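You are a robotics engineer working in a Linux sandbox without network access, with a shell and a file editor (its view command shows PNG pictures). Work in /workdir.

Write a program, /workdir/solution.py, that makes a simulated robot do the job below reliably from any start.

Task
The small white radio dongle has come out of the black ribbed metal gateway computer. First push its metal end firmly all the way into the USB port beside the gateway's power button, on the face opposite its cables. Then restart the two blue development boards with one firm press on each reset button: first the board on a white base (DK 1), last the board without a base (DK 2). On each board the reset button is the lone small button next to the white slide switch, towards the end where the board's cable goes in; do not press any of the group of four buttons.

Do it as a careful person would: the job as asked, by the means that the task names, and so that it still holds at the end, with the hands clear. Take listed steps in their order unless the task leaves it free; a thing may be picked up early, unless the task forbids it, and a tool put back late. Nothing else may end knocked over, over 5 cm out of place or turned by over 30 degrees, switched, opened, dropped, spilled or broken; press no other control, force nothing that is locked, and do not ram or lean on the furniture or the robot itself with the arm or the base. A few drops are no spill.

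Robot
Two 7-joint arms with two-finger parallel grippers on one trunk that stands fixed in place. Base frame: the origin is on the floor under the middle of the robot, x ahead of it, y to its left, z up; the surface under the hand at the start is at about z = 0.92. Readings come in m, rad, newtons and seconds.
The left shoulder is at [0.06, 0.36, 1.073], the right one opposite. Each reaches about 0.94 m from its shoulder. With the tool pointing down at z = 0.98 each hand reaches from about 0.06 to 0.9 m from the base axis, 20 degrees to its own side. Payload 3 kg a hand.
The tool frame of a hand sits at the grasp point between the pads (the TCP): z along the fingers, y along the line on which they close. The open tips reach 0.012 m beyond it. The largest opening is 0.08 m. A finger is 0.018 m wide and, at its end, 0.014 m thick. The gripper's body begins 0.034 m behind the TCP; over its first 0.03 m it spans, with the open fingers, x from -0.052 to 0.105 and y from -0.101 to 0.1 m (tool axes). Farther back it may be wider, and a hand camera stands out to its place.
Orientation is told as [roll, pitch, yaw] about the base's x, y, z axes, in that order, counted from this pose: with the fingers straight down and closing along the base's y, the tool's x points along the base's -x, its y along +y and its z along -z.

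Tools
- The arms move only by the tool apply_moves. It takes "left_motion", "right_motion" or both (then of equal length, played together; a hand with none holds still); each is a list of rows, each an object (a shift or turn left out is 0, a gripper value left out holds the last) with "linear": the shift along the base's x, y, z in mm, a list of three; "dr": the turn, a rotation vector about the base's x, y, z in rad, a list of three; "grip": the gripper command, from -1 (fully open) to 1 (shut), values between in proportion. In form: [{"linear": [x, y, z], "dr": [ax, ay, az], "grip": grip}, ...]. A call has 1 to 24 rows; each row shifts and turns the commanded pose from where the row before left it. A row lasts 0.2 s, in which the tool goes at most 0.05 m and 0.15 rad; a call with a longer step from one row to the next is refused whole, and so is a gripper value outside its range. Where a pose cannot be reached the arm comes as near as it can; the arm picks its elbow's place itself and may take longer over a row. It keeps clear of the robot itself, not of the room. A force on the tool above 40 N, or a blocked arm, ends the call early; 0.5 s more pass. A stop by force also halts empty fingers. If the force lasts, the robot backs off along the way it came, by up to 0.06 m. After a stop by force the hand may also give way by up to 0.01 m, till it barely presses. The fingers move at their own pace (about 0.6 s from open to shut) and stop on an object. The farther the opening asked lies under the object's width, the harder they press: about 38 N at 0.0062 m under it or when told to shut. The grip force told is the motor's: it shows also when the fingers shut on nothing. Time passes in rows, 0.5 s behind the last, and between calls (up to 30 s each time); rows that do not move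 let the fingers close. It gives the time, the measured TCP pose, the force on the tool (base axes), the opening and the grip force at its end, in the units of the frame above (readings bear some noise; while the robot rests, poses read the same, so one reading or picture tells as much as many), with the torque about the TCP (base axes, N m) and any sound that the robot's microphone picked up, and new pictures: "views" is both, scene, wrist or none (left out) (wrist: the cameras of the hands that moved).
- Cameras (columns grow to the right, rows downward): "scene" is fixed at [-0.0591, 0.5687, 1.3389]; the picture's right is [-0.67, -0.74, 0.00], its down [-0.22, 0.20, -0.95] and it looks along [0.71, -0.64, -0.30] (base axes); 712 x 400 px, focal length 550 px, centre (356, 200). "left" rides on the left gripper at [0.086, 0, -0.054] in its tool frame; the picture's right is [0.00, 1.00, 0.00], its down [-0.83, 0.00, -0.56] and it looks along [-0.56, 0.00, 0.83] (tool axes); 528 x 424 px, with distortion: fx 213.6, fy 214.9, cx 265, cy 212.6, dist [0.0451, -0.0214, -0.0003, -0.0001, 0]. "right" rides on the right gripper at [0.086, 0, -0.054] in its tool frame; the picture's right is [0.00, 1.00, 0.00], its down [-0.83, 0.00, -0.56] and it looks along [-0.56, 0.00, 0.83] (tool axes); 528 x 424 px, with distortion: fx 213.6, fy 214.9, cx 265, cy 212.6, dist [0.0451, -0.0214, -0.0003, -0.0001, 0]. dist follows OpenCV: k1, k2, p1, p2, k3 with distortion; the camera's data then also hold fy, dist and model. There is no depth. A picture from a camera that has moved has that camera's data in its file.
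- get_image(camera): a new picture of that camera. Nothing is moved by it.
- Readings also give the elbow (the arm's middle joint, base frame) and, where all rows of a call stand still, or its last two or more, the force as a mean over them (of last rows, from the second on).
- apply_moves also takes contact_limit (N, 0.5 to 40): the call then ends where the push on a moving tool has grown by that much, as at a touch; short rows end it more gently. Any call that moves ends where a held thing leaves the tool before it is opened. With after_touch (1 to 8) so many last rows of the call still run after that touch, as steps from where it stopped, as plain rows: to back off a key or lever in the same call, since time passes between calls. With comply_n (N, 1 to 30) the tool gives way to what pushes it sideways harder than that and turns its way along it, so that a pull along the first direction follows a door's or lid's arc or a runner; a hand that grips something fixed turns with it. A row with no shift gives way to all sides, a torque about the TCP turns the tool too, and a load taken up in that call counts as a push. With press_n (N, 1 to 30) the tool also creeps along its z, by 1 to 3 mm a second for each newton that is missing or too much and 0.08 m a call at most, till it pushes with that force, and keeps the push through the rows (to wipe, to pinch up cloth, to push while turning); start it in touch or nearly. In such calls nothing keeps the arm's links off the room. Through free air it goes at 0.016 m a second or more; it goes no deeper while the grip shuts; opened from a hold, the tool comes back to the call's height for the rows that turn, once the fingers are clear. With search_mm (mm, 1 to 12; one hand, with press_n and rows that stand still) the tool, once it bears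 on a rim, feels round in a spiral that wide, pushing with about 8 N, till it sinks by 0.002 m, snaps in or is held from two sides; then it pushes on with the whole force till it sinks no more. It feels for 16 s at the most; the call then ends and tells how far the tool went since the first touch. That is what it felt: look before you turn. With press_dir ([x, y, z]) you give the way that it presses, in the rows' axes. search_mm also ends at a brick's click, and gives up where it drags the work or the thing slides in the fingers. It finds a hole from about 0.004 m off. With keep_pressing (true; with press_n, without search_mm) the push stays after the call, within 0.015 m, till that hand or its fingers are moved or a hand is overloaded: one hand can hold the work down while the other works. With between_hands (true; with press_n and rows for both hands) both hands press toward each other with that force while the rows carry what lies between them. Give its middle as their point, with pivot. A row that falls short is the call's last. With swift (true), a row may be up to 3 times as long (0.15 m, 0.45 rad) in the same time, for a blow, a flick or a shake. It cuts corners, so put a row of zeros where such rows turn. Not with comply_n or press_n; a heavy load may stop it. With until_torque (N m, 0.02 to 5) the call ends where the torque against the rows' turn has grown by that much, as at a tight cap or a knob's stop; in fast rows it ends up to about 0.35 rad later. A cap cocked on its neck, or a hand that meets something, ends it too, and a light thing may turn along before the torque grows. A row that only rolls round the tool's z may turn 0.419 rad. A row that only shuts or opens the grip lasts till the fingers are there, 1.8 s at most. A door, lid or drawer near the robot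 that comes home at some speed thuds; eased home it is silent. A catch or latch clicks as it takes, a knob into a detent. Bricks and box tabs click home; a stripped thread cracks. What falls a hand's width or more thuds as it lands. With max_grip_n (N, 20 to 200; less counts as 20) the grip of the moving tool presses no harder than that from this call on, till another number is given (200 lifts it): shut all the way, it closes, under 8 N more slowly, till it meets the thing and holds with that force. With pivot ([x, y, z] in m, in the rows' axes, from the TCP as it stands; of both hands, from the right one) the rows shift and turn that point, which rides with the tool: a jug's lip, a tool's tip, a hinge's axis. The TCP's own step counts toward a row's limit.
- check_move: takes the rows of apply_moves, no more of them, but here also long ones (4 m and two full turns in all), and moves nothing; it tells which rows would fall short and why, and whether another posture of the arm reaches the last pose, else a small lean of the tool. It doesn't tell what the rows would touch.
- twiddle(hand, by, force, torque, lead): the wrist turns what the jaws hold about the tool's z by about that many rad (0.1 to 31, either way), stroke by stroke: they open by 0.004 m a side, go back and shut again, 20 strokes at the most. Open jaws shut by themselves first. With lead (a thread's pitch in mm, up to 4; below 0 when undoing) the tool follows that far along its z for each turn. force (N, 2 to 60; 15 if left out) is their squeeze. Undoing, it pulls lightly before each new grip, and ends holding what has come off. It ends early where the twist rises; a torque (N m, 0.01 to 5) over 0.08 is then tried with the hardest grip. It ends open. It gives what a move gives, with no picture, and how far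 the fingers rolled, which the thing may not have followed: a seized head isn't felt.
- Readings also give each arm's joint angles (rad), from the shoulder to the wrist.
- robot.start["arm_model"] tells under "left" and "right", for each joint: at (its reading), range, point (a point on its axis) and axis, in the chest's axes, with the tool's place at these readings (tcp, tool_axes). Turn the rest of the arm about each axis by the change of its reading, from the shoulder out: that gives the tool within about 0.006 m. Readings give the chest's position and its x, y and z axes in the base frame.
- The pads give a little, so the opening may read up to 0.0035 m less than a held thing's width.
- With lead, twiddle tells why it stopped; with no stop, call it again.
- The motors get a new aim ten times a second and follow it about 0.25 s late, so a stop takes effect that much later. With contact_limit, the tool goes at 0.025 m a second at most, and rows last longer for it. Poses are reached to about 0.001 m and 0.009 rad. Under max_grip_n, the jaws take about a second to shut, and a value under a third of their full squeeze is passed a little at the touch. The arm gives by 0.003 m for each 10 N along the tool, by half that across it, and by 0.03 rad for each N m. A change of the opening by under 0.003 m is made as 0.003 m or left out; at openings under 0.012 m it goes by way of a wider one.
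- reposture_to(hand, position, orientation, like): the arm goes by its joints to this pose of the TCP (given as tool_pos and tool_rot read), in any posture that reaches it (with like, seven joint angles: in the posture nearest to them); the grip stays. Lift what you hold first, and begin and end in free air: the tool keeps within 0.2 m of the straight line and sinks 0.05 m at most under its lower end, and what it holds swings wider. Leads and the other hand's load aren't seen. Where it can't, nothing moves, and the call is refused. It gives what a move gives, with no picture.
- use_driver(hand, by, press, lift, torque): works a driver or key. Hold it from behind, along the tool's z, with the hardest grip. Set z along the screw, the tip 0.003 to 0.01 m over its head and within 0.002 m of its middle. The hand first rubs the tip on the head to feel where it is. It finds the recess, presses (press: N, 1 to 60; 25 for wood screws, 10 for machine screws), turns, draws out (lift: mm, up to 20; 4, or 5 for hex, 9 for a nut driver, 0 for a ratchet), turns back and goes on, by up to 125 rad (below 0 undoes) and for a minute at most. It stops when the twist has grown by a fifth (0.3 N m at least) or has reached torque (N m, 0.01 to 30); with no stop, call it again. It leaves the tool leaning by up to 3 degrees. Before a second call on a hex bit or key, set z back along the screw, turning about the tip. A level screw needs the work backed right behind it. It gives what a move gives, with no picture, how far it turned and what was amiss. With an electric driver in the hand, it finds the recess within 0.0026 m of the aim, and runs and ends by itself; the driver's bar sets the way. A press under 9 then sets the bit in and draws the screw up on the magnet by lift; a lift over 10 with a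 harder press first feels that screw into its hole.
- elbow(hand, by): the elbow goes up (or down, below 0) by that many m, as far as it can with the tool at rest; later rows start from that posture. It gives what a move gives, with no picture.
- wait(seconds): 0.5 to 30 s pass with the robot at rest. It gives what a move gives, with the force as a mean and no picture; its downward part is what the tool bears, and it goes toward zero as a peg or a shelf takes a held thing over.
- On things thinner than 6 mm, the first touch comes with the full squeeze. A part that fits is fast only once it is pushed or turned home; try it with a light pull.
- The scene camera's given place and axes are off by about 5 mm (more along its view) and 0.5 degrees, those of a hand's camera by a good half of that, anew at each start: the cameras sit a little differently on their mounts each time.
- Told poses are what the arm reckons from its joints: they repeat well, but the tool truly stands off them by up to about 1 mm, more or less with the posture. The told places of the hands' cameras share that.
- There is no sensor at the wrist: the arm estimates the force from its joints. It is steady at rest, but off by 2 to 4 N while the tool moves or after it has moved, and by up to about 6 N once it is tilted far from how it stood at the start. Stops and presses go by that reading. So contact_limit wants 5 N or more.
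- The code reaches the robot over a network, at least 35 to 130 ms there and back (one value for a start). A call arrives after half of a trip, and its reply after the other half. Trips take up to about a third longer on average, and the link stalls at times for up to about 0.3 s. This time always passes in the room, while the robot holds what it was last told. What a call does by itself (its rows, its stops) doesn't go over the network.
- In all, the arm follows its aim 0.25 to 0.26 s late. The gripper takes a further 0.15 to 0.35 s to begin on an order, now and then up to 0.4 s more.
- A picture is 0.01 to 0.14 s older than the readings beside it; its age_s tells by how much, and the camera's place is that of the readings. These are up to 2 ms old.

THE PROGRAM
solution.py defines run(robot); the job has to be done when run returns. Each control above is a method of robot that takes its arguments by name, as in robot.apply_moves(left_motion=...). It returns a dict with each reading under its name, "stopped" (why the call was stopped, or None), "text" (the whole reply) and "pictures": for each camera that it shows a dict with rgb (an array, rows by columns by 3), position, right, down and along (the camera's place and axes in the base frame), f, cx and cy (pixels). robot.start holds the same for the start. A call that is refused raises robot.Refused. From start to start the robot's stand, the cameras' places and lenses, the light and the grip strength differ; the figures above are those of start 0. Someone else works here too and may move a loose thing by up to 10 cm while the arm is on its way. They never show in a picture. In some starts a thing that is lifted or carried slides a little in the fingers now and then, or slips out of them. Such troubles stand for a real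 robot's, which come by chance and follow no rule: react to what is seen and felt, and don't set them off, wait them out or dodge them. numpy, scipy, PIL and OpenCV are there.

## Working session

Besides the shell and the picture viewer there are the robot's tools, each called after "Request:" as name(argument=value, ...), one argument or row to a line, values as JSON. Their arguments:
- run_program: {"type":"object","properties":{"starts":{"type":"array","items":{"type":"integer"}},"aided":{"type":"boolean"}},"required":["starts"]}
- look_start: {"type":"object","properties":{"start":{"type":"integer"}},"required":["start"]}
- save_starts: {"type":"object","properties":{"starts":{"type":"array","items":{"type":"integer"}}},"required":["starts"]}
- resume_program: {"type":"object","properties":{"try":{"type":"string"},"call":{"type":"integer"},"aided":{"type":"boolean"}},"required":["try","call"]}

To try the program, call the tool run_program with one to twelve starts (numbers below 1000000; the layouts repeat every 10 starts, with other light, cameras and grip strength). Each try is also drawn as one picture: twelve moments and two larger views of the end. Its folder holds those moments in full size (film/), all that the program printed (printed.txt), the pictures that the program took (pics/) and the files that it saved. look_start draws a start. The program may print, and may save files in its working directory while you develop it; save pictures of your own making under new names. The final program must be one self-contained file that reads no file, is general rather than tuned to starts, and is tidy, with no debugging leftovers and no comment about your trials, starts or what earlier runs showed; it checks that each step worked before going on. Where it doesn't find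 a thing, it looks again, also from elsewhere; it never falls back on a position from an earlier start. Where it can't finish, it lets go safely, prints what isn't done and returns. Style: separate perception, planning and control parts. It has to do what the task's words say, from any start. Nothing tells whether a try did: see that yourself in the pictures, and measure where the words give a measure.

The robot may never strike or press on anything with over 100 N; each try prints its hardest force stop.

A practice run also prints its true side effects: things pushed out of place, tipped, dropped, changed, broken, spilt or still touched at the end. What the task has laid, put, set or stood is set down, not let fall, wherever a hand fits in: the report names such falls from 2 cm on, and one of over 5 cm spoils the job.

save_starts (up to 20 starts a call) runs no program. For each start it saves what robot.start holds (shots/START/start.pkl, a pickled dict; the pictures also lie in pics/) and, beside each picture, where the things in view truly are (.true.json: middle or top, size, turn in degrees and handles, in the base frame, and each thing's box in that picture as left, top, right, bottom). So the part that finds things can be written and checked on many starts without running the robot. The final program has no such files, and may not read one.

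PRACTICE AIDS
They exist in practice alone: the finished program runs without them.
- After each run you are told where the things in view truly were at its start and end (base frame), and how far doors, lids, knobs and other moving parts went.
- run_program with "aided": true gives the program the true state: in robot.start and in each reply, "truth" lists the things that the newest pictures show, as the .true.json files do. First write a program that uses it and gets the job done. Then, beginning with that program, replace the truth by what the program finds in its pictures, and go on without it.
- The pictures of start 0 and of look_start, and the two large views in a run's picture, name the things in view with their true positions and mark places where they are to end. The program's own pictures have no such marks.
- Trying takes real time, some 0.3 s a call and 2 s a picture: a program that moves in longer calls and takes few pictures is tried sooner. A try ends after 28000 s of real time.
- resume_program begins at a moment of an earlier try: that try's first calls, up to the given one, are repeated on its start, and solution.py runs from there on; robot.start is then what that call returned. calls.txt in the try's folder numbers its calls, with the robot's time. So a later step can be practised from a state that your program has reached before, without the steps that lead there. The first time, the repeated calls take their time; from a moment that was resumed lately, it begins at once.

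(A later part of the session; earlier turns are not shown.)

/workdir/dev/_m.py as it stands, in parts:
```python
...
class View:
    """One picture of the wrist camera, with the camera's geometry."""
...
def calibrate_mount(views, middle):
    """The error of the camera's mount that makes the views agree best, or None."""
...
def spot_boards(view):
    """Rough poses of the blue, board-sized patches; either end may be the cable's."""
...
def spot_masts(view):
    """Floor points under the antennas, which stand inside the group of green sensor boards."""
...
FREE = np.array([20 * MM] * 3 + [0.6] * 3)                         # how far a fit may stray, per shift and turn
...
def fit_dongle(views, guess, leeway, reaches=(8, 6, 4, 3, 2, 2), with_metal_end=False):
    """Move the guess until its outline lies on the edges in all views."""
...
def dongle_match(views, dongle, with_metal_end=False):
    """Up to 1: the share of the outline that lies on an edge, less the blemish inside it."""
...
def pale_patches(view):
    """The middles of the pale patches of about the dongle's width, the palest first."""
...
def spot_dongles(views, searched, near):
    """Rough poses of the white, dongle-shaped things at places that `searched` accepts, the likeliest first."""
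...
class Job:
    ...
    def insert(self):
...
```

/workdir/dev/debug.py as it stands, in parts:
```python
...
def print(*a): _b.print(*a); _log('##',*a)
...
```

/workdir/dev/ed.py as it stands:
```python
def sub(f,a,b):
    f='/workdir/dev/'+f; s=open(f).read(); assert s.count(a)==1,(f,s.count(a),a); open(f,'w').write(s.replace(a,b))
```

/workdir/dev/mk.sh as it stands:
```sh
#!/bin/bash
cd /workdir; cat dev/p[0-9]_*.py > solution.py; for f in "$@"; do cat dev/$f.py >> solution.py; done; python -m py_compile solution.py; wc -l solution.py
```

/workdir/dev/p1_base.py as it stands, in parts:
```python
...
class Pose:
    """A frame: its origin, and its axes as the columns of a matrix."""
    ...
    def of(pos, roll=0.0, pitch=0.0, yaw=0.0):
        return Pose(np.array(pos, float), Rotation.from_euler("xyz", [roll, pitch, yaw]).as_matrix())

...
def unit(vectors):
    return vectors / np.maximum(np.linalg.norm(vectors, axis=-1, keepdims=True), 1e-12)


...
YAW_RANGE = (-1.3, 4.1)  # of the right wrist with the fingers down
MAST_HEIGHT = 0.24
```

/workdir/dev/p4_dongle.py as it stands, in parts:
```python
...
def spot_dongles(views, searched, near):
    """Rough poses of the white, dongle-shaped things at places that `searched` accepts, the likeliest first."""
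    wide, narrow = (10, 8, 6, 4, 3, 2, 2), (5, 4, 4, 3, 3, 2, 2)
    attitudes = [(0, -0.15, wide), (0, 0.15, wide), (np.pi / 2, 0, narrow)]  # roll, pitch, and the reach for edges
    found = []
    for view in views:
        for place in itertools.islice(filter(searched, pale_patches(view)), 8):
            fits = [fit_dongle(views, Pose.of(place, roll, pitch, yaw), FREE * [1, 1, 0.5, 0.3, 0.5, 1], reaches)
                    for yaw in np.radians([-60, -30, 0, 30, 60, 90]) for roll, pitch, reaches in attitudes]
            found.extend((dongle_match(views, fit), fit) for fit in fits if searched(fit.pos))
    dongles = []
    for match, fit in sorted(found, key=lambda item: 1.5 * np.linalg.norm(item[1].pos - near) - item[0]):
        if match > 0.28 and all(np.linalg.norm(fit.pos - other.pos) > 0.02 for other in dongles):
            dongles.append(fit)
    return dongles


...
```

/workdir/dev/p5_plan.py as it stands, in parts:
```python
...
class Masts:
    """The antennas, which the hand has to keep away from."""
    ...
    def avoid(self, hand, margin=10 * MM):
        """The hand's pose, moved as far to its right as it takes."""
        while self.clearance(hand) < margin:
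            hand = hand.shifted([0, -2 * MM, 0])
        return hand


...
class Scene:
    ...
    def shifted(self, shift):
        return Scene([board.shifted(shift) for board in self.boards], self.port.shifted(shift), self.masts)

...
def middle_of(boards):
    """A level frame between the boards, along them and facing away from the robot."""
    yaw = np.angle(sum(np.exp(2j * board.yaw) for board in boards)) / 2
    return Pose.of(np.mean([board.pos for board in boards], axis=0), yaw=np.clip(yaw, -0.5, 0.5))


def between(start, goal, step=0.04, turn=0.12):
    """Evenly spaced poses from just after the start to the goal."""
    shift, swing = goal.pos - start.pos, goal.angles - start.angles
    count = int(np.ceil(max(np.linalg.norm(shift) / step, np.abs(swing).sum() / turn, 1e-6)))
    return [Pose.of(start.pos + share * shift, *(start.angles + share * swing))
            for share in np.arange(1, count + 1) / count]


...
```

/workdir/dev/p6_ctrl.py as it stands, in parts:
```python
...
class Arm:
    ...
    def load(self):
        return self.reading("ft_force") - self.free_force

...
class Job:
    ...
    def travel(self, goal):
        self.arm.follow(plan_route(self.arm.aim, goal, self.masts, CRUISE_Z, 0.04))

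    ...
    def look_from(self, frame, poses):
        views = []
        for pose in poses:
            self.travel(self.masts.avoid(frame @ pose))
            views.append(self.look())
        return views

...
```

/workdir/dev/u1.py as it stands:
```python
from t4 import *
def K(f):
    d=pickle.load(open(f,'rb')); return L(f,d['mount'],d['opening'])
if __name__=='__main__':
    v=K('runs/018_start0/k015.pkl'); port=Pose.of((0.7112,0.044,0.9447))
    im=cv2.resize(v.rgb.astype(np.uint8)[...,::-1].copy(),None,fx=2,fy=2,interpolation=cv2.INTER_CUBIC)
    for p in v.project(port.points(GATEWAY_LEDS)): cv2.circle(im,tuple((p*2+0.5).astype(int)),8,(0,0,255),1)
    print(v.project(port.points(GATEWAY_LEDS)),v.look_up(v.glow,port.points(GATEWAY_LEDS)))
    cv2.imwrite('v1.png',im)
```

```bash
cd /workdir; python - <<'E'
import cv2,numpy as np
d='runs/036_start415360/pics/'
ims=[cv2.imread(d+f'{n}_right.png') for n in ('059','062','078','081','067','072')]
cv2.imwrite('dev/m415.png',np.vstack([np.hstack([i[:330] for i in ims[:3]]),np.hstack([i[:330] for i in ims[3:]])]))
E
cat dev/v3.py | head -50; cat runs/036_start415360/pics/059_right.json | head -c 600
```

```text
from u1 import *
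import re,glob
from multiprocessing import Pool
OFF={0:(0,0),1:(-.1,-.1),2:(-.05,-.1),3:(-.05,-.05)}
def one(a):
    run,ks,T=a; o=np.array([*OFF[int(run.split('start')[1])%10%4],0])
    masts=Masts(spot_masts(K(f'runs/{run}/k000.pkl')))
    scene=Scene([Pose.of(o+(0.572,0.052,0.931),yaw=-0.03),Pose.of(o+(0.568,-0.030,0.9243),yaw=-0.03)],Pose.of(o+(0.7113,0.0438,0.9445)),masts)
    vs=[K(k) for k in ks]; g=spot_dongles(vs,scene.may_hold_dongle,np.array(T)+[0.03,0.02,0])
    vis=sum(bool(v.shows(v.project(np.array(T)))) for v in vs)
    return '%s v%d '%(ks[0][-7:-4],vis)+' '.join(('*%.2f' if np.linalg.norm((x.pos-T)[:2])<0.015 else '%.2f')%dongle_match(vs,x) for x in g[:3])
for run in sys.argv[1:]:
    ks=[]; jobs=[]
    for l in open(f'runs/{run}/log.txt'):
        m=re.search(r'pic (k\d+) \((\[.*?\])',l)
        if m: ks.append(f'runs/{run}/{m.group(1)}.pkl'); T=eval(m.group(2))
        if '> spot_dongles' in l and len(ks)>9: jobs.append((run,ks[-2:],T))
    with Pool(2) as P: print(run,' | '.join(P.map(one,jobs[:18])))
{"position": [0.4954, 0.0323, 1.1099], "right": [-0.0032, 1.0, 0.0008], "down": [0.8262, 0.0022, 0.5634], "along": [0.5634, 0.0024, -0.8262], "f": 213.6, "cx": 265.0, "cy": 212.6, "fy": 214.9, "dist": [0.0451, -0.0214, -0.0003, -0.0001, 0], "model": "radial", "age_s": 0.035}
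```

View /workdir/dev/m415.png

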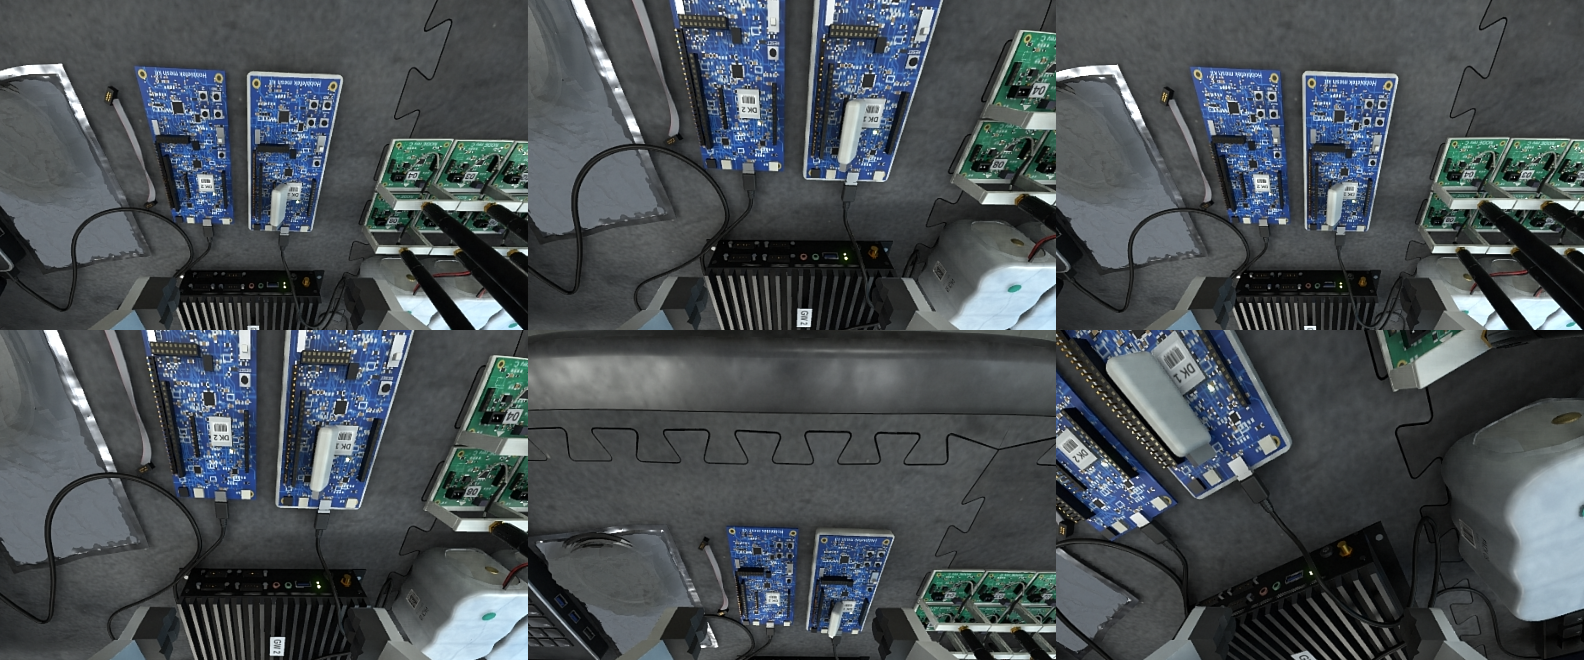

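```bash
cd /workdir; cp solution.py dev/good_v2.txt; cat > solution.py <<'E'
import numpy as np
def run(robot):
    s = robot.start
    p = np.array(s["right_tool_pos"]); r = s["right_tool_rot"]
    print(p, r, s["right_joint angles"], s["right_ft_force"])
    sh = np.array([0.06, -0.36])
    for goal in [(0.718, 0.088), (0.718, 0.06), (0.718, 0.04), (0.732, 0.029), (0.70, 0.09)]:
        for z in (1.0, 1.055):
            d = (np.array([*goal, z]) - p) * 1000
            t = robot.check_move(right_motion=[{"linear": d.tolist(), "dr": [0, 0, -r[2]]}])["text"]
            print(goal, z, round(float(np.linalg.norm(goal - sh)), 3), t[:230].replace("\n", " "))
E
```

```text
(no output)
```

Request:
resume_program(
  try="036_start415360",
  call=58,
)

```text
start 415360: the program ran to its end; ended at 91 s after 10 calls; force stops 0; side effects: none; picture: runs/037_start415360/film.png
truly, at the start (base frame, m): radio dongle middle [0.431, 0.05, 0.924], turned -90.0 degrees; gateway front port middle [0.712, 0.044, 0.944], turned -90.0 degrees; antenna middle [0.593, 0.27, 1.052], turned -90.0 degrees; antenna middle [0.593, 0.321, 1.052], turned -90.0 degrees; antenna middle [0.643, 0.269, 1.052], turned -90.0 degrees; antenna middle [0.644, 0.321, 1.053], turned -90.0 degrees; laptop escape key middle [0.636, -0.255, 0.948], slid to -0.0 (shut 0.0, open 0.002); antenna middle [0.592, 0.218, 1.053], turned -90.0 degrees; laptop lid middle [0.736, -0.425, 1.07], turned to 113.5 degrees (shut 0.0, open 135.0); antenna middle [0.643, 0.218, 1.052], turned -90.0 degrees; laptop refresh key middle [0.636, -0.345, 0.948], slid to -0.0 (shut 0.0, open 0.002); antenna middle [0.592, 0.167, 1.052], turned -90.0 degrees; antenna middle [0.642, 0.166, 1.053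], turned -90.0 degrees; laptop network plug middle [0.701, -0.266, 0.936], turned 91.0 degrees; laptop space key middle [0.546, -0.375, 0.948], slid to -0.0 (shut 0.0, open 0.002); pack 02 battery plug middle [0.572, 0.428, 1.032], turned -179.0 degrees
truly, at the end (base frame, m): radio dongle middle [0.602, 0.046, 0.941], turned -92.0 degrees; gateway front port middle [0.712, 0.044, 0.944], turned -90.0 degrees; gateway power button middle [0.711, 0.07, 0.932], slid to -0.0 (shut 0.0, open 0.002); board cable middle [0.776, 0.081, 0.954]; board plug middle [0.654, 0.054, 0.932], turned 89.0 degrees; gateway computer middle [0.768, 0.016, 0.943], turned -90.0 degrees; antenna middle [0.642, 0.166, 1.053], turned -90.0 degrees; battery pack middle [0.732, 0.185, 0.949], turned -90.0 degrees; board plug middle [0.648, -0.028, 0.925], turned 89.0 degrees; sensor node middle [0.623, 0.166, 0.94], turned -90.0 degrees; development board middle [0.572, 0.052, 0.929], turned -91.0 degrees; battery lead middle [0.673, 0.213, 0.964]; antenna middle [0.592, 0.167, 1.052], turned -90.0 degrees; keyboard plug middle [0.848, 0.088, 0.93], turned 90.0 degrees; uplink plug middle [0.847, 0.012, 0.948], turned 90.0 degrees; antenna middle [0.643, 0.218, 1.052], turned -90.0 degrees
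truly, parts that move: laptop escape key slides from 0 (shut) to 2 (open) mm: -0 at the start, -0 to -0 on the way, -0 at the end; laptop lid turns from 0 (shut) to 135 (open) degrees: 113.5 at the start, 113.5 to 113.5 on the way, 113.5 at the end; laptop refresh key slides from 0 (shut) to 2 (open) mm: -0 at the start, -0 to -0 on the way, -0 at the end; laptop space key slides from 0 (shut) to 2 (open) mm: -0 at the start, -0 to -0 on the way, -0 at the end; right board send button slides from 0 (shut) to 1 (open) mm: -0 at the start, -0 to -0 on the way, -0 at the end; gateway power button slides from 0 (shut) to 2 (open) mm: -0 at the start, -0 to -0 on the way, -0 at the end
[0.705  0.067  0.9996] [0.0, 0.0, -0.504] [0.525, 0.859, 0.11, 0.953, -0.084, 1.332, 1.121] [-0.7, 1.8, 0.4]
(0.718, 0.088) 1.0 0.796 every row is in reach
(0.718, 0.088) 1.055 0.796 right hand would fall short: row 1 (row 1: the arm is stretched; short by 0.022 m and 0.175 rad; no clear posture reaches the last pose from here; it does with the tool turned by [0.367, -0.367, 0.0] rad about the base axes)
(0.718, 0.06) 1.0 0.781 every row is in reach
(0.718, 0.06) 1.055 0.781 every row is in reach
(0.718, 0.04) 1.0 0.77 every row is in reach
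(0.718, 0.04) 1.055 0.77 every row is in reach
(0.732, 0.029) 1.0 0.776 every row is in reach
(0.732, 0.029) 1.055 0.776 every row is in reach
(0.7, 0.09) 1.0 0.782 every row is in reach
(0.7, 0.09) 1.055 0.782 every row is in reach
```

```bash
cd /workdir; cat > solution.py <<'E'
def run(robot):
    print(robot.start["text"][:1100])
E
```

```text
(no output)
```

Request:
resume_program(
  try="036_start415360",
  call=60,
)

```text
start 415360: the program ran to its end; ended at 92 s after 0 calls; force stops 0; side effects: none; picture: runs/038_start415360/film.png
truly, at the start (base frame, m): radio dongle middle [0.431, 0.05, 0.924], turned -90.0 degrees; gateway front port middle [0.712, 0.044, 0.944], turned -90.0 degrees; antenna middle [0.593, 0.27, 1.052], turned -90.0 degrees; antenna middle [0.593, 0.321, 1.052], turned -90.0 degrees; antenna middle [0.643, 0.269, 1.052], turned -90.0 degrees; antenna middle [0.644, 0.321, 1.053], turned -90.0 degrees; laptop escape key middle [0.636, -0.255, 0.948], slid to -0.0 (shut 0.0, open 0.002); antenna middle [0.592, 0.218, 1.053], turned -90.0 degrees; laptop lid middle [0.736, -0.425, 1.07], turned to 113.5 degrees (shut 0.0, open 135.0); antenna middle [0.643, 0.218, 1.052], turned -90.0 degrees; laptop refresh key middle [0.636, -0.345, 0.948], slid to -0.0 (shut 0.0, open 0.002); antenna middle [0.592, 0.167, 1.052], turned -90.0 degrees; antenna middle [0.642, 0.166, 1.053], turned -90.0 degrees; laptop network plug middle [0.701, -0.266, 0.936], turned 91.0 degrees; laptop space key middle [0.546, -0.375, 0.948], slid to -0.0 (shut 0.0, open 0.002); pack 02 battery plug middle [0.572, 0.428, 1.032], turned -179.0 degrees
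truly, at the end (base frame, m): radio dongle middle [0.602, 0.046, 0.941], turned -92.0 degrees; gateway front port middle [0.712, 0.044, 0.944], turned -90.0 degrees; gateway power button middle [0.711, 0.07, 0.932], slid to -0.0 (shut 0.0, open 0.002); board cable middle [0.776, 0.081, 0.954]; board plug middle [0.654, 0.054, 0.932], turned 89.0 degrees; battery pack middle [0.732, 0.185, 0.949], turned -90.0 degrees; antenna middle [0.642, 0.166, 1.053], turned -90.0 degrees; gateway computer middle [0.768, 0.016, 0.943], turned -90.0 degrees; battery lead middle [0.673, 0.213, 0.964]; sensor node middle [0.623, 0.166, 0.94], turned -90.0 degrees; antenna middle [0.592, 0.167, 1.052], turned -90.0 degrees; antenna middle [0.643, 0.218, 1.052], turned -90.0 degrees; board plug middle [0.648, -0.028, 0.925], turned 89.0 degrees; development board middle [0.572, 0.052, 0.929], turned -91.0 degrees; battery pack middle [0.734, 0.249, 0.949], turned -90.0 degrees; sensor node middle [0.623, 0.218, 0.94], turned -90.0 degrees
truly, parts that move: laptop escape key slides from 0 (shut) to 2 (open) mm: -0 at the start, -0 to -0 on the way, -0 at the end; laptop lid turns from 0 (shut) to 135 (open) degrees: 113.5 at the start, 113.5 to 113.5 on the way, 113.5 at the end; laptop refresh key slides from 0 (shut) to 2 (open) mm: -0 at the start, -0 to -0 on the way, -0 at the end; laptop space key slides from 0 (shut) to 2 (open) mm: -0 at the start, -0 to -0 on the way, -0 at the end; left board reset button slides from 0 (shut) to 1 (open) mm: -0 at the start, -0 to -0 on the way, -0 at the end; gateway power button slides from 0 (shut) to 2 (open) mm: -0 at the start, -0 to -0 on the way, -0 at the end; left board switch slides from 0 (shut) to 5 (open) mm: 5 at the start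, 5 to 5 on the way, 5 at the end
time_s: 91.7
left_tool_pos: [0.4204, 0.4499, 1.2798]
left_tool_rot: [0.0, 0.0, 0.0]
left_ft_force: [1.3, 3.1, 0.1]
left_ft_torque: [-0.24, 0.22, 0.09]
left_gripper_width: 0.0801
left_grip_force: 0.0
left_joint angles: [-0.037, -0.562, -0.143, 2.073, -0.077, 1.625, -0.162]
left_elbow: [-0.04, 0.3679, 1.384]
right_tool_pos: [0.7131, 0.0923, 0.999]
right_tool_rot: [0.003, 0.0, -0.192]
right_ft_force: [-1.8, 0.0, 1.7]
right_ft_torque: [0.01, -0.26, 0.07]
right_gripper_width: 0.0798
right_grip_force: 0.1
right_joint angles: [0.557, 1.073, 0.143, 0.572, -0.124, 1.497, 0.826]
right_elbow: [0.3231, -0.183, 1.1519]
right hand out of reach, approached as far as the arm can: row 4 (row 4: the arm is stretched; short by 0.01 m and 0.087 rad)
right joints allow a turn about the tool's z of: [1.222, -4.538]
chest position: [0.0001, -0.0001, 1.0731]
chest axes: [[1.0, 0.0, -0.0001], [0.0, 1.0, 0.0], [0.0001, 0.0, 1.0]]
```

```bash
cd /workdir/dev; python - <<'E'
from ed import sub
sub('p1_base.py','''MAST_HEIGHT = 0.24''','''SHOULDER, ARM_REACH = np.array([0.06, -0.36, 1.073]), 0.78  # of the right arm, level and with the fingers down
MAST_HEIGHT = 0.24''')
sub('p5_plan.py','''def between(start, goal''','''def within_reach(hand):
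    """The hand's pose, drawn toward the shoulder if the arm would be stretched."""
    outward = (hand.pos - SHOULDER) * [1, 1, 0]
    return hand.shifted(-max(np.linalg.norm(outward) - ARM_REACH, 0) * unit(outward))


def between(start, goal''')
sub('p6_ctrl.py','self.travel(self.masts.avoid(frame @ pose))','self.travel(self.masts.avoid(within_reach(frame @ pose)))')
E
cd /workdir; dev/mk.sh; cat > dev/v9.py <<'E'
import sys,json; sys.path.insert(0,'/workdir')
from solution import *
d='/workdir/runs/036_start415360/pics/'
def V(n,m):
    p=json.load(open(d+f'{n:03d}_right.json')); p['rgb']=cv2.imread(d+f'{n:03d}_right.png')[...,::-1]
    return View(p,0.08,m)
import glob
ns=sorted(int(f[-13:-10]) for f in glob.glob(d+'*_right.png'))[1:]
z=np.zeros(6); ov=V(ns[0],z); rough=spot_boards(ov); mid=middle_of(rough)
m=calibrate_mount([V(n,z) for n in ns[1:6]],mid); print(np.round(m,4))
scene=Scene([Pose.of((0.572,0.052,0.931),yaw=-0.03),Pose.of((0.568,-0.030,0.9243),yaw=-0.03)],Pose.of((0.7113,0.0438,0.9445)),Masts(spot_masts(ov)))
T=np.array([0.602,0.046,0.941])
for pair in ((59,62),(65,67),(78,81)):
    vs=[V(n,m) for n in pair]
    for v in vs: print(' patches',[tuple(np.round((p-T)[:2]*1000).astype(int).tolist()) for p in itertools.islice(filter(scene.may_hold_dongle,pale_patches(v)),8)])
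    g=spot_dongles(vs,scene.may_hold_dongle,T)
    print(pair,[(np.round((x.pos-T)*1000).tolist(),np.round(x.angles,2).tolist(),round(dongle_match(vs,x),2)) for x in g])
    for roll in (1.0,1.3,1.57,1.85,2.1):
        f=fit_dongle(vs,Pose.of(T,roll,0,-0.03),FREE*[1,1,.5,.3,.5,1],(3,2,2,2)); print('   true',roll,np.round((f.pos-T)*1000),np.round(f.angles,2),round(dongle_match(vs,f),2))
E
python dev/v9.py
```

```text
1428 solution.py
[ 0.001   0.0011  0.0004  0.0064  0.0047 -0.0083]
 patches [(0, 5), (-18, -66), (8, -110), (34, -83), (-28, -34), (-110, 95), (-84, -152), (-47, -50)]
 patches [(-1, 6), (-15, -68), (11, -109), (32, -94), (-22, 2), (-45, -145), (-31, -79), (-44, -144)]
(59, 62) []
   true 1.0 [ 0.  1. -2.] [ 1.28 -0.08 -0.09] 0.09
   true 1.3 [ 1.  1. -2.] [ 1.36  0.01 -0.09] 0.17
   true 1.57 [-1.  1.  0.] [ 1.54 -0.16 -0.11] 0.2
   true 1.85 [-1.  1.  1.] [ 2.08  0.02 -0.02] 0.67
   true 2.1 [-1.  1.  1.] [ 2.08  0.02 -0.02] 0.67
 patches [(14, 5), (0, 9), (-23, -66), (-246, 122), (-27, 11), (-10, -114), (88, 127), (-37, -73)]
 patches [(10, 8), (24, 4), (-4, 11), (-22, -68), (-204, -169), (-204, -132), (-27, 2), (11, 41)]
(65, 67) [([86.0, 132.0, -15.0], [1.55, 0.04, 1.47], 0.43), ([-248.0, 103.0, 5.0], [1.61, -0.11, 1.59], 0.58)]
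   true 1.0 [10.  2. -7.] [ 1.54 -0.04 -0.13] -0.07
   true 1.3 [ 4.  1. -2.] [ 1.64  0.05 -0.12] 0.06
   true 1.57 [ 1.  0. -0.] [ 1.72  0.05 -0.1 ] 0.17
   true 1.85 [-5. -0.  4.] [ 1.87  0.12 -0.02] 0.39
   true 2.1 [-0.  1.  1.] [ 2.07  0.02 -0.02] 0.37
 patches [(0, 5), (-18, -67), (8, -110), (35, -84), (-26, -41), (-83, -152), (-107, 95), (-75, 95)]
 patches [(-1, 6), (-14, -68), (12, -109), (33, -93), (-23, 0), (-44, -144), (-45, -144), (-31, -82)]
(78, 81) [([-1.0, 2.0, -5.0], [1.51, -0.21, -0.1], 0.31)]
   true 1.0 [-0.  0. -2.] [ 1.29 -0.11 -0.09] 0.15
   true 1.3 [-0.  0. -2.] [ 1.33 -0.02 -0.09] 0.15
   true 1.57 [-1.  1.  0.] [ 1.54 -0.15 -0.09] 0.13
   true 1.85 [-2.  1.  2.] [ 2.08  0.01 -0.02] 0.68
   true 2.1 [-2.  1.  2.] [ 2.08  0.02 -0.02] 0.68
```

```bash
cd /workdir; cat dev/u1.py | head -20; R=$(for d in runs/03[0-3]_* runs/02[7-9]_*; do [ -f $d/log.txt ] && [ $(grep -c '> spot_dongles' $d/log.txt) -gt 4 ] && basename $d; done | tail -5 | tr '\n' ' '); echo $R > dev/R.txt; cat dev/R.txt; time (timeout 560 python dev/v3.py $R > dev/before.txt 2>&1); cut -c1-900 dev/before.txt
```

```text
from t4 import *
def K(f):
    d=pickle.load(open(f,'rb')); return L(f,d['mount'],d['opening'])
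if __name__=='__main__':
    v=K('runs/018_start0/k015.pkl'); port=Pose.of((0.7112,0.044,0.9447))
    im=cv2.resize(v.rgb.astype(np.uint8)[...,::-1].copy(),None,fx=2,fy=2,interpolation=cv2.INTER_CUBIC)
    for p in v.project(port.points(GATEWAY_LEDS)): cv2.circle(im,tuple((p*2+0.5).astype(int)),8,(0,0,255),1)
    print(v.project(port.points(GATEWAY_LEDS)),v.look_up(v.glow,port.points(GATEWAY_LEDS)))
    cv2.imwrite('v1.png',im)
031_start22 031_start31 033_start1 027_start19 027_start30
031_start22 009 v2 *0.86 0.57 0.61 | 018 v2 *0.86 | 024 v2 *0.87 0.57 0.44 | 032 v2 *0.70 | 038 v2 *0.83 0.60 0.49 | 043 v2 *0.87 0.52 | 045 v1 *0.95 | 053 v2 *0.83 | 061 v2 *0.90 | 069 v2 *0.81 | 077 v2 *0.80 | 083 v2 *0.85 0.57 0.45 | 091 v2 *0.88 0.50 0.44 | 096 v1 *0.93 | 098 v0  | 100 v2 *0.81 | 108 v2 *0.85 | 114 v2 *0.83 0.55 0.44
031_start31 009 v2 *0.84 0.43 0.34 | 018 v2 *0.85 | 026 v2 *0.76 | 034 v2 *0.88 | 040 v2 *0.84 0.50 0.37 | 048 v2 *0.81 | 056 v2 *0.81 | 062 v2 *0.83 0.51 0.46 | 070 v2 *0.89 | 076 v2 *0.85 0.51 0.38 | 084 v2 *0.82
033_start1 009 v2 *0.86 0.32 | 016 v2 *0.83 | 022 v2 *0.87 0.42 | 033 v2 *0.87 0.47 0.42
027_start19 009 v2 *0.83 0.53 0.42 | 018 v2 *0.76 | 024 v2 *0.85 0.52 0.42 | 032 v2 *0.78 | 038 v2 *0.89 0.44 0.46 | 046 v2 *0.87 | 054 v2 *0.84 | 068 v2 *0.81 | 074 v2 *0.86 0.47 0.51 | 082 v2 *0.80 | 088 v2 *0.86 0.46 0.48
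027_start30 009 v2 *0.85 0.45 0.40 | 018 v2 *0.64 | 024 v2 *0.67 0.51 0.41 | 030 v2 *0.86 0.56 0.41 | 038 v2 *0.80 | 046 v2 *0.72 | 060 v2 *0.74 | 066 v2 *0.84 0.43 0.43 | 074 v2 *0.81 | 082 v2 *0.76
real	1m56.864s
user	3m30.822s
sys	0m2.135s
```

```bash
cd /workdir/dev; python - <<'E'
from ed import sub
sub('p4_dongle.py','''    attitudes = [(0, -0.15, wide), (0, 0.15, wide), (np.pi / 2, 0, narrow)]  # roll, pitch, and the reach for edges
''','''    attitudes = [(0, -0.15, wide), (0, 0.15, wide),  # roll, pitch, and the reach for edges: lying, leaning, on edge
                 (-1.0, 0, narrow), (1.0, 0, narrow), (np.pi / 2, 0, narrow)]
''')
E
cd /workdir; dev/mk.sh; head -3 dev/t4.py; python dev/v9.py | grep '^('; time (timeout 500 python dev/v3.py $(cat dev/R.txt) > dev/after.txt 2>&1); cut -c1-900 dev/after.txt
```

```text
1429 solution.py
from tb import *
def draw(v,d,half=50,sc=2,txt='',me=False):
    c=np.round(v.project(d.pos)); im=cv2.getRectSubPix(v.rgb.astype(np.uint8)[...,::-1].copy(),(2*half+1,)*2,tuple(map(float,c))); im=cv2.resize(im,None,fx=sc,fy=sc,interpolation=cv2.INTER_CUBIC)
(59, 62) [([-1.0, 1.0, 2.0], [-1.06, 0.02, -0.02], 0.68)]
(65, 67) [([1.0, 1.0, 0.0], [-1.07, 0.02, -0.02], 0.38), ([86.0, 132.0, -15.0], [1.55, 0.04, 1.47], 0.43), ([-248.0, 103.0, 5.0], [1.61, -0.11, 1.59], 0.58), ([-246.0, 122.0, -14.0], [-1.32, 0.08, 1.53], 0.53)]
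(78, 81) [([-2.0, 1.0, 2.0], [-1.06, 0.03, -0.02], 0.71)]
031_start22 009 v2 *0.86 0.57 0.61 | 018 v2 *0.86 | 024 v2 *0.87 0.57 0.55 | 032 v2 *0.70 | 038 v2 *0.83 0.60 0.49 | 043 v2 *0.87 0.52 | 045 v1 *0.95 | 053 v2 *0.83 | 061 v2 *0.90 | 069 v2 *0.81 | 077 v2 *0.80 | 083 v2 *0.85 0.57 0.49 | 091 v2 *0.88 0.50 0.45 | 096 v1 *0.93 | 098 v0  | 100 v2 *0.81 | 108 v2 *0.85 | 114 v2 *0.83 0.55 0.49
031_start31 009 v2 *0.84 0.43 0.34 | 018 v2 *0.85 | 026 v2 *0.76 | 034 v2 *0.89 | 040 v2 *0.84 0.54 0.56 | 048 v2 *0.81 | 056 v2 *0.81 | 062 v2 *0.83 0.51 0.48 | 070 v2 *0.89 | 076 v2 *0.85 0.53 0.38 | 084 v2 *0.82
033_start1 009 v2 *0.86 0.32 | 016 v2 *0.83 | 022 v2 *0.87 0.42 | 033 v2 *0.87 0.47 0.39
027_start19 009 v2 *0.83 0.57 0.42 | 018 v2 *0.76 | 024 v2 *0.85 0.52 0.45 | 032 v2 *0.78 | 038 v2 *0.89 0.51 0.44 | 046 v2 *0.87 | 054 v2 *0.84 | 068 v2 *0.81 | 074 v2 *0.86 0.47 0.51 | 082 v2 *0.80 | 088 v2 *0.86 0.45 0.46
027_start30 009 v2 *0.85 0.45 0.40 | 018 v2 *0.72 | 024 v2 *0.67 0.51 0.41 | 030 v2 *0.86 0.56 0.47 | 038 v2 *0.80 | 046 v2 *0.88 | 060 v2 *0.87 | 066 v2 *0.84 0.55 0.47 | 074 v2 *0.81 | 082 v2 *0.76
real	3m9.286s
user	5m43.158s
sys	0m2.032s
```

```bash
cd /workdir; dev/mk.sh; awk 'length>120{print FNR": "length}' solution.py; grep -n -i -E "open\(|pickle|truth|debug" solution.py
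```

```text
1429 solution.py
```

Request:
run_program(
  starts=[415360,937],
)

```text
start 415360: the program ran to its end; ended at 124 s after 92 calls; force stops 0; side effects: none; picture: runs/039_start415360/film.png
truly, at the start (base frame, m): radio dongle middle [0.431, 0.05, 0.924], turned -90.0 degrees; gateway front port middle [0.712, 0.044, 0.944], turned -90.0 degrees; antenna middle [0.593, 0.27, 1.052], turned -90.0 degrees; antenna middle [0.593, 0.321, 1.052], turned -90.0 degrees; antenna middle [0.643, 0.269, 1.052], turned -90.0 degrees; antenna middle [0.644, 0.321, 1.053], turned -90.0 degrees; laptop escape key middle [0.636, -0.255, 0.948], slid to -0.0 (shut 0.0, open 0.002); antenna middle [0.592, 0.218, 1.053], turned -90.0 degrees; laptop lid middle [0.736, -0.425, 1.07], turned to 113.5 degrees (shut 0.0, open 135.0); antenna middle [0.643, 0.218, 1.052], turned -90.0 degrees; laptop refresh key middle [0.636, -0.345, 0.948], slid to -0.0 (shut 0.0, open 0.002); antenna middle [0.592, 0.167, 1.052], turned -90.0 degrees; antenna middle [0.642, 0.166, 1.053], turned -90.0 degrees; laptop network plug middle [0.701, -0.266, 0.936], turned 91.0 degrees; laptop space key middle [0.546, -0.375, 0.948], slid to -0.0 (shut 0.0, open 0.002); pack 02 battery plug middle [0.572, 0.428, 1.032], turned -179.0 degrees
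truly, at the end (base frame, m): radio dongle middle [0.692, 0.044, 0.944], turned -90.0 degrees; pack 02 battery plug middle [0.572, 0.428, 1.032], turned -179.0 degrees; ribbon cable connector middle [0.518, -0.084, 0.923], turned -35.0 degrees; development board middle [0.568, -0.029, 0.926], turned -92.0 degrees; antenna middle [0.592, 0.167, 1.052], turned -90.0 degrees; ribbon cable middle [0.566, -0.078, 0.922]; battery lead middle [0.564, 0.418, 0.997]; pack 01 battery plug middle [0.554, 0.5, 0.99], turned -174.0 degrees; antenna middle [0.593, 0.321, 1.052], turned -90.0 degrees; development board middle [0.574, 0.057, 0.929], turned -87.0 degrees; ribbon cable connector middle [0.614, -0.082, 0.923], turned -65.0 degrees; antistatic bag middle [0.607, -0.172, 0.929], turned -90.0 degrees; antenna middle [0.642, 0.166, 1.053], turned -90.0 degrees; antenna middle [0.593, 0.27, 1.052], turned -90.0 degrees; battery lead middle [0.554, 0.472, 0.956]; antenna middle [0.592, 0.218, 1.053], turned -90.0 degrees
truly, parts that move: laptop escape key slides from 0 (shut) to 2 (open) mm: -0 at the start, -0 to -0 on the way, -0 at the end; laptop lid turns from 0 (shut) to 135 (open) degrees: 113.5 at the start, 113.5 to 113.5 on the way, 113.5 at the end; laptop refresh key slides from 0 (shut) to 2 (open) mm: -0 at the start, -0 to -0 on the way, -0 at the end; laptop space key slides from 0 (shut) to 2 (open) mm: -0 at the start, -0 to -0 on the way, -0 at the end; right board send button slides from 0 (shut) to 1 (open) mm: -0 at the start, -0 to -0 on the way, -0 at the end; left board reset button slides from 0 (shut) to 1 (open) mm: -0 at the start, -0 to 0.8 on the way, -0 at the end; right board reset button slides from 0 (shut) to 1 (open) mm: -0 at the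 start, -0 to 0.8 on the way, -0 at the end; right board switch slides from 0 (shut) to 5 (open) mm: 5 at the start, 5 to 5 on the way, 5 at the end
Done: get the hands ready.
Done: plug the dongle into the gateway.
Done: restart DK 1.
Done: restart DK 2.

start 937: the program ran to its end; ended at 125 s after 92 calls; force stops 0; side effects: none; picture: runs/039_start937/film.png
truly, at the start (base frame, m): radio dongle middle [0.381, 0.0, 0.924], turned -90.0 degrees; antenna middle [0.543, 0.22, 1.052], turned -90.0 degrees; antenna middle [0.542, 0.168, 1.053], turned -90.0 degrees; antenna middle [0.543, 0.271, 1.052], turned -90.0 degrees; antenna middle [0.542, 0.117, 1.052], turned -90.0 degrees; antenna middle [0.593, 0.219, 1.052], turned -90.0 degrees; antenna middle [0.593, 0.168, 1.052], turned -90.0 degrees; antenna middle [0.594, 0.271, 1.053], turned -90.0 degrees; antenna middle [0.592, 0.116, 1.053], turned -90.0 degrees; pack 02 battery plug middle [0.522, 0.378, 1.032], turned -179.0 degrees; battery lead middle [0.514, 0.368, 0.997]; laptop escape key middle [0.585, -0.305, 0.948], slid to -0.0 (shut 0.0, open 0.002); sensor node middle [0.523, 0.219, 0.94], turned -90.0 degrees; antistatic bag middle [0.557, -0.222, 0.929], turned -90.0 degrees; battery lead middle [0.623, 0.163, 0.964]; sensor node middle [0.523, 0.168, 0.94], turned -90.0 degrees
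truly, at the end (base frame, m): radio dongle middle [0.644, -0.005, 0.944], turned -91.0 degrees; antenna middle [0.542, 0.117, 1.052], turned -90.0 degrees; pack 02 battery plug middle [0.522, 0.378, 1.032], turned -179.0 degrees; antenna middle [0.592, 0.116, 1.053], turned -90.0 degrees; antenna middle [0.542, 0.168, 1.053], turned -90.0 degrees; ribbon cable connector middle [0.468, -0.134, 0.923], turned -35.0 degrees; development board middle [0.524, 0.007, 0.929], turned -87.0 degrees; development board middle [0.518, -0.079, 0.926], turned -92.0 degrees; pack 01 battery plug middle [0.504, 0.45, 0.99], turned -174.0 degrees; ribbon cable middle [0.516, -0.128, 0.922]; battery lead middle [0.514, 0.368, 0.997]; antenna middle [0.593, 0.168, 1.052], turned -90.0 degrees; ribbon cable connector middle [0.564, -0.132, 0.923], turned -65.0 degrees; antenna middle [0.543, 0.271, 1.052], turned -90.0 degrees; board plug middle [0.599, -0.078, 0.925], turned 88.0 degrees; board plug middle [0.606, 0.015, 0.932], turned 93.0 degrees
truly, parts that move: laptop escape key slides from 0 (shut) to 2 (open) mm: -0 at the start, -0 to -0 on the way, -0 at the end; laptop lid turns from 0 (shut) to 135 (open) degrees: 113.5 at the start, 113.5 to 113.5 on the way, 113.5 at the end; laptop refresh key slides from 0 (shut) to 2 (open) mm: -0 at the start, -0 to -0 on the way, -0 at the end; laptop space key slides from 0 (shut) to 2 (open) mm: -0 at the start, -0 to -0 on the way, -0 at the end; left board reset button slides from 0 (shut) to 1 (open) mm: -0 at the start, -0 to 0.8 on the way, -0 at the end; right board reset button slides from 0 (shut) to 1 (open) mm: -0 at the start, -0 to 0.8 on the way, -0 at the end; right board switch slides from 0 (shut) to 5 (open)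 mm: 5 at the start, 5 to 5 on the way, 5 at the end; right board third button slides from 0 (shut) to 1 (open) mm: -0 at the start, -0 to -0 on the way, -0 at the end
Done: get the hands ready.
Done: plug the dongle into the gateway.
Done: restart DK 1.
Done: restart DK 2.
```

Request:
resume_program(
  try="036_start415360",
  call=46,
)

```text
start 415360: the program ran to its end; ended at 272 s after 137 calls; force stops 0; side effects: none; picture: runs/040_start415360/film.png
truly, at the start (base frame, m): radio dongle middle [0.431, 0.05, 0.924], turned -90.0 degrees; gateway front port middle [0.712, 0.044, 0.944], turned -90.0 degrees; antenna middle [0.593, 0.27, 1.052], turned -90.0 degrees; antenna middle [0.593, 0.321, 1.052], turned -90.0 degrees; antenna middle [0.643, 0.269, 1.052], turned -90.0 degrees; antenna middle [0.644, 0.321, 1.053], turned -90.0 degrees; laptop escape key middle [0.636, -0.255, 0.948], slid to -0.0 (shut 0.0, open 0.002); antenna middle [0.592, 0.218, 1.053], turned -90.0 degrees; laptop lid middle [0.736, -0.425, 1.07], turned to 113.5 degrees (shut 0.0, open 135.0); antenna middle [0.643, 0.218, 1.052], turned -90.0 degrees; laptop refresh key middle [0.636, -0.345, 0.948], slid to -0.0 (shut 0.0, open 0.002); antenna middle [0.592, 0.167, 1.052], turned -90.0 degrees; antenna middle [0.642, 0.166, 1.053], turned -90.0 degrees; laptop network plug middle [0.701, -0.266, 0.936], turned 91.0 degrees; laptop space key middle [0.546, -0.375, 0.948], slid to -0.0 (shut 0.0, open 0.002); pack 02 battery plug middle [0.572, 0.428, 1.032], turned -179.0 degrees
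truly, at the end (base frame, m): radio dongle middle [0.693, 0.045, 0.944], turned -90.0 degrees; pack 02 battery plug middle [0.572, 0.428, 1.032], turned -179.0 degrees; ribbon cable connector middle [0.518, -0.084, 0.923], turned -35.0 degrees; development board middle [0.568, -0.029, 0.926], turned -92.0 degrees; antenna middle [0.592, 0.167, 1.052], turned -90.0 degrees; ribbon cable middle [0.566, -0.078, 0.922]; battery lead middle [0.564, 0.418, 0.997]; pack 01 battery plug middle [0.554, 0.5, 0.99], turned -174.0 degrees; antenna middle [0.593, 0.321, 1.052], turned -90.0 degrees; development board middle [0.575, 0.056, 0.929], turned -88.0 degrees; ribbon cable connector middle [0.614, -0.082, 0.923], turned -65.0 degrees; antistatic bag middle [0.607, -0.172, 0.929], turned -90.0 degrees; antenna middle [0.642, 0.166, 1.053], turned -90.0 degrees; antenna middle [0.593, 0.27, 1.052], turned -90.0 degrees; battery lead middle [0.554, 0.472, 0.956]; antenna middle [0.592, 0.218, 1.053], turned -90.0 degrees
truly, parts that move: laptop escape key slides from 0 (shut) to 2 (open) mm: -0 at the start, -0 to -0 on the way, -0 at the end; laptop lid turns from 0 (shut) to 135 (open) degrees: 113.5 at the start, 113.5 to 113.5 on the way, 113.5 at the end; laptop refresh key slides from 0 (shut) to 2 (open) mm: -0 at the start, -0 to -0 on the way, -0 at the end; laptop space key slides from 0 (shut) to 2 (open) mm: -0 at the start, -0 to -0 on the way, -0 at the end; right board send button slides from 0 (shut) to 1 (open) mm: -0 at the start, -0 to -0 on the way, -0 at the end; gateway power button slides from 0 (shut) to 2 (open) mm: -0 at the start, -0 to -0 on the way, -0 at the end; left board reset button slides from 0 (shut) to 1 (open) mm: -0 at the start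, -0 to 0.8 on the way, -0 at the end; right board reset button slides from 0 (shut) to 1 (open) mm: -0 at the start, -0 to 0.8 on the way, -0 at the end
Done: get the hands ready.
Setback: the dongle has to be laid down and taken anew.
Done: plug the dongle into the gateway.
Done: restart DK 1.
Done: restart DK 2.
```

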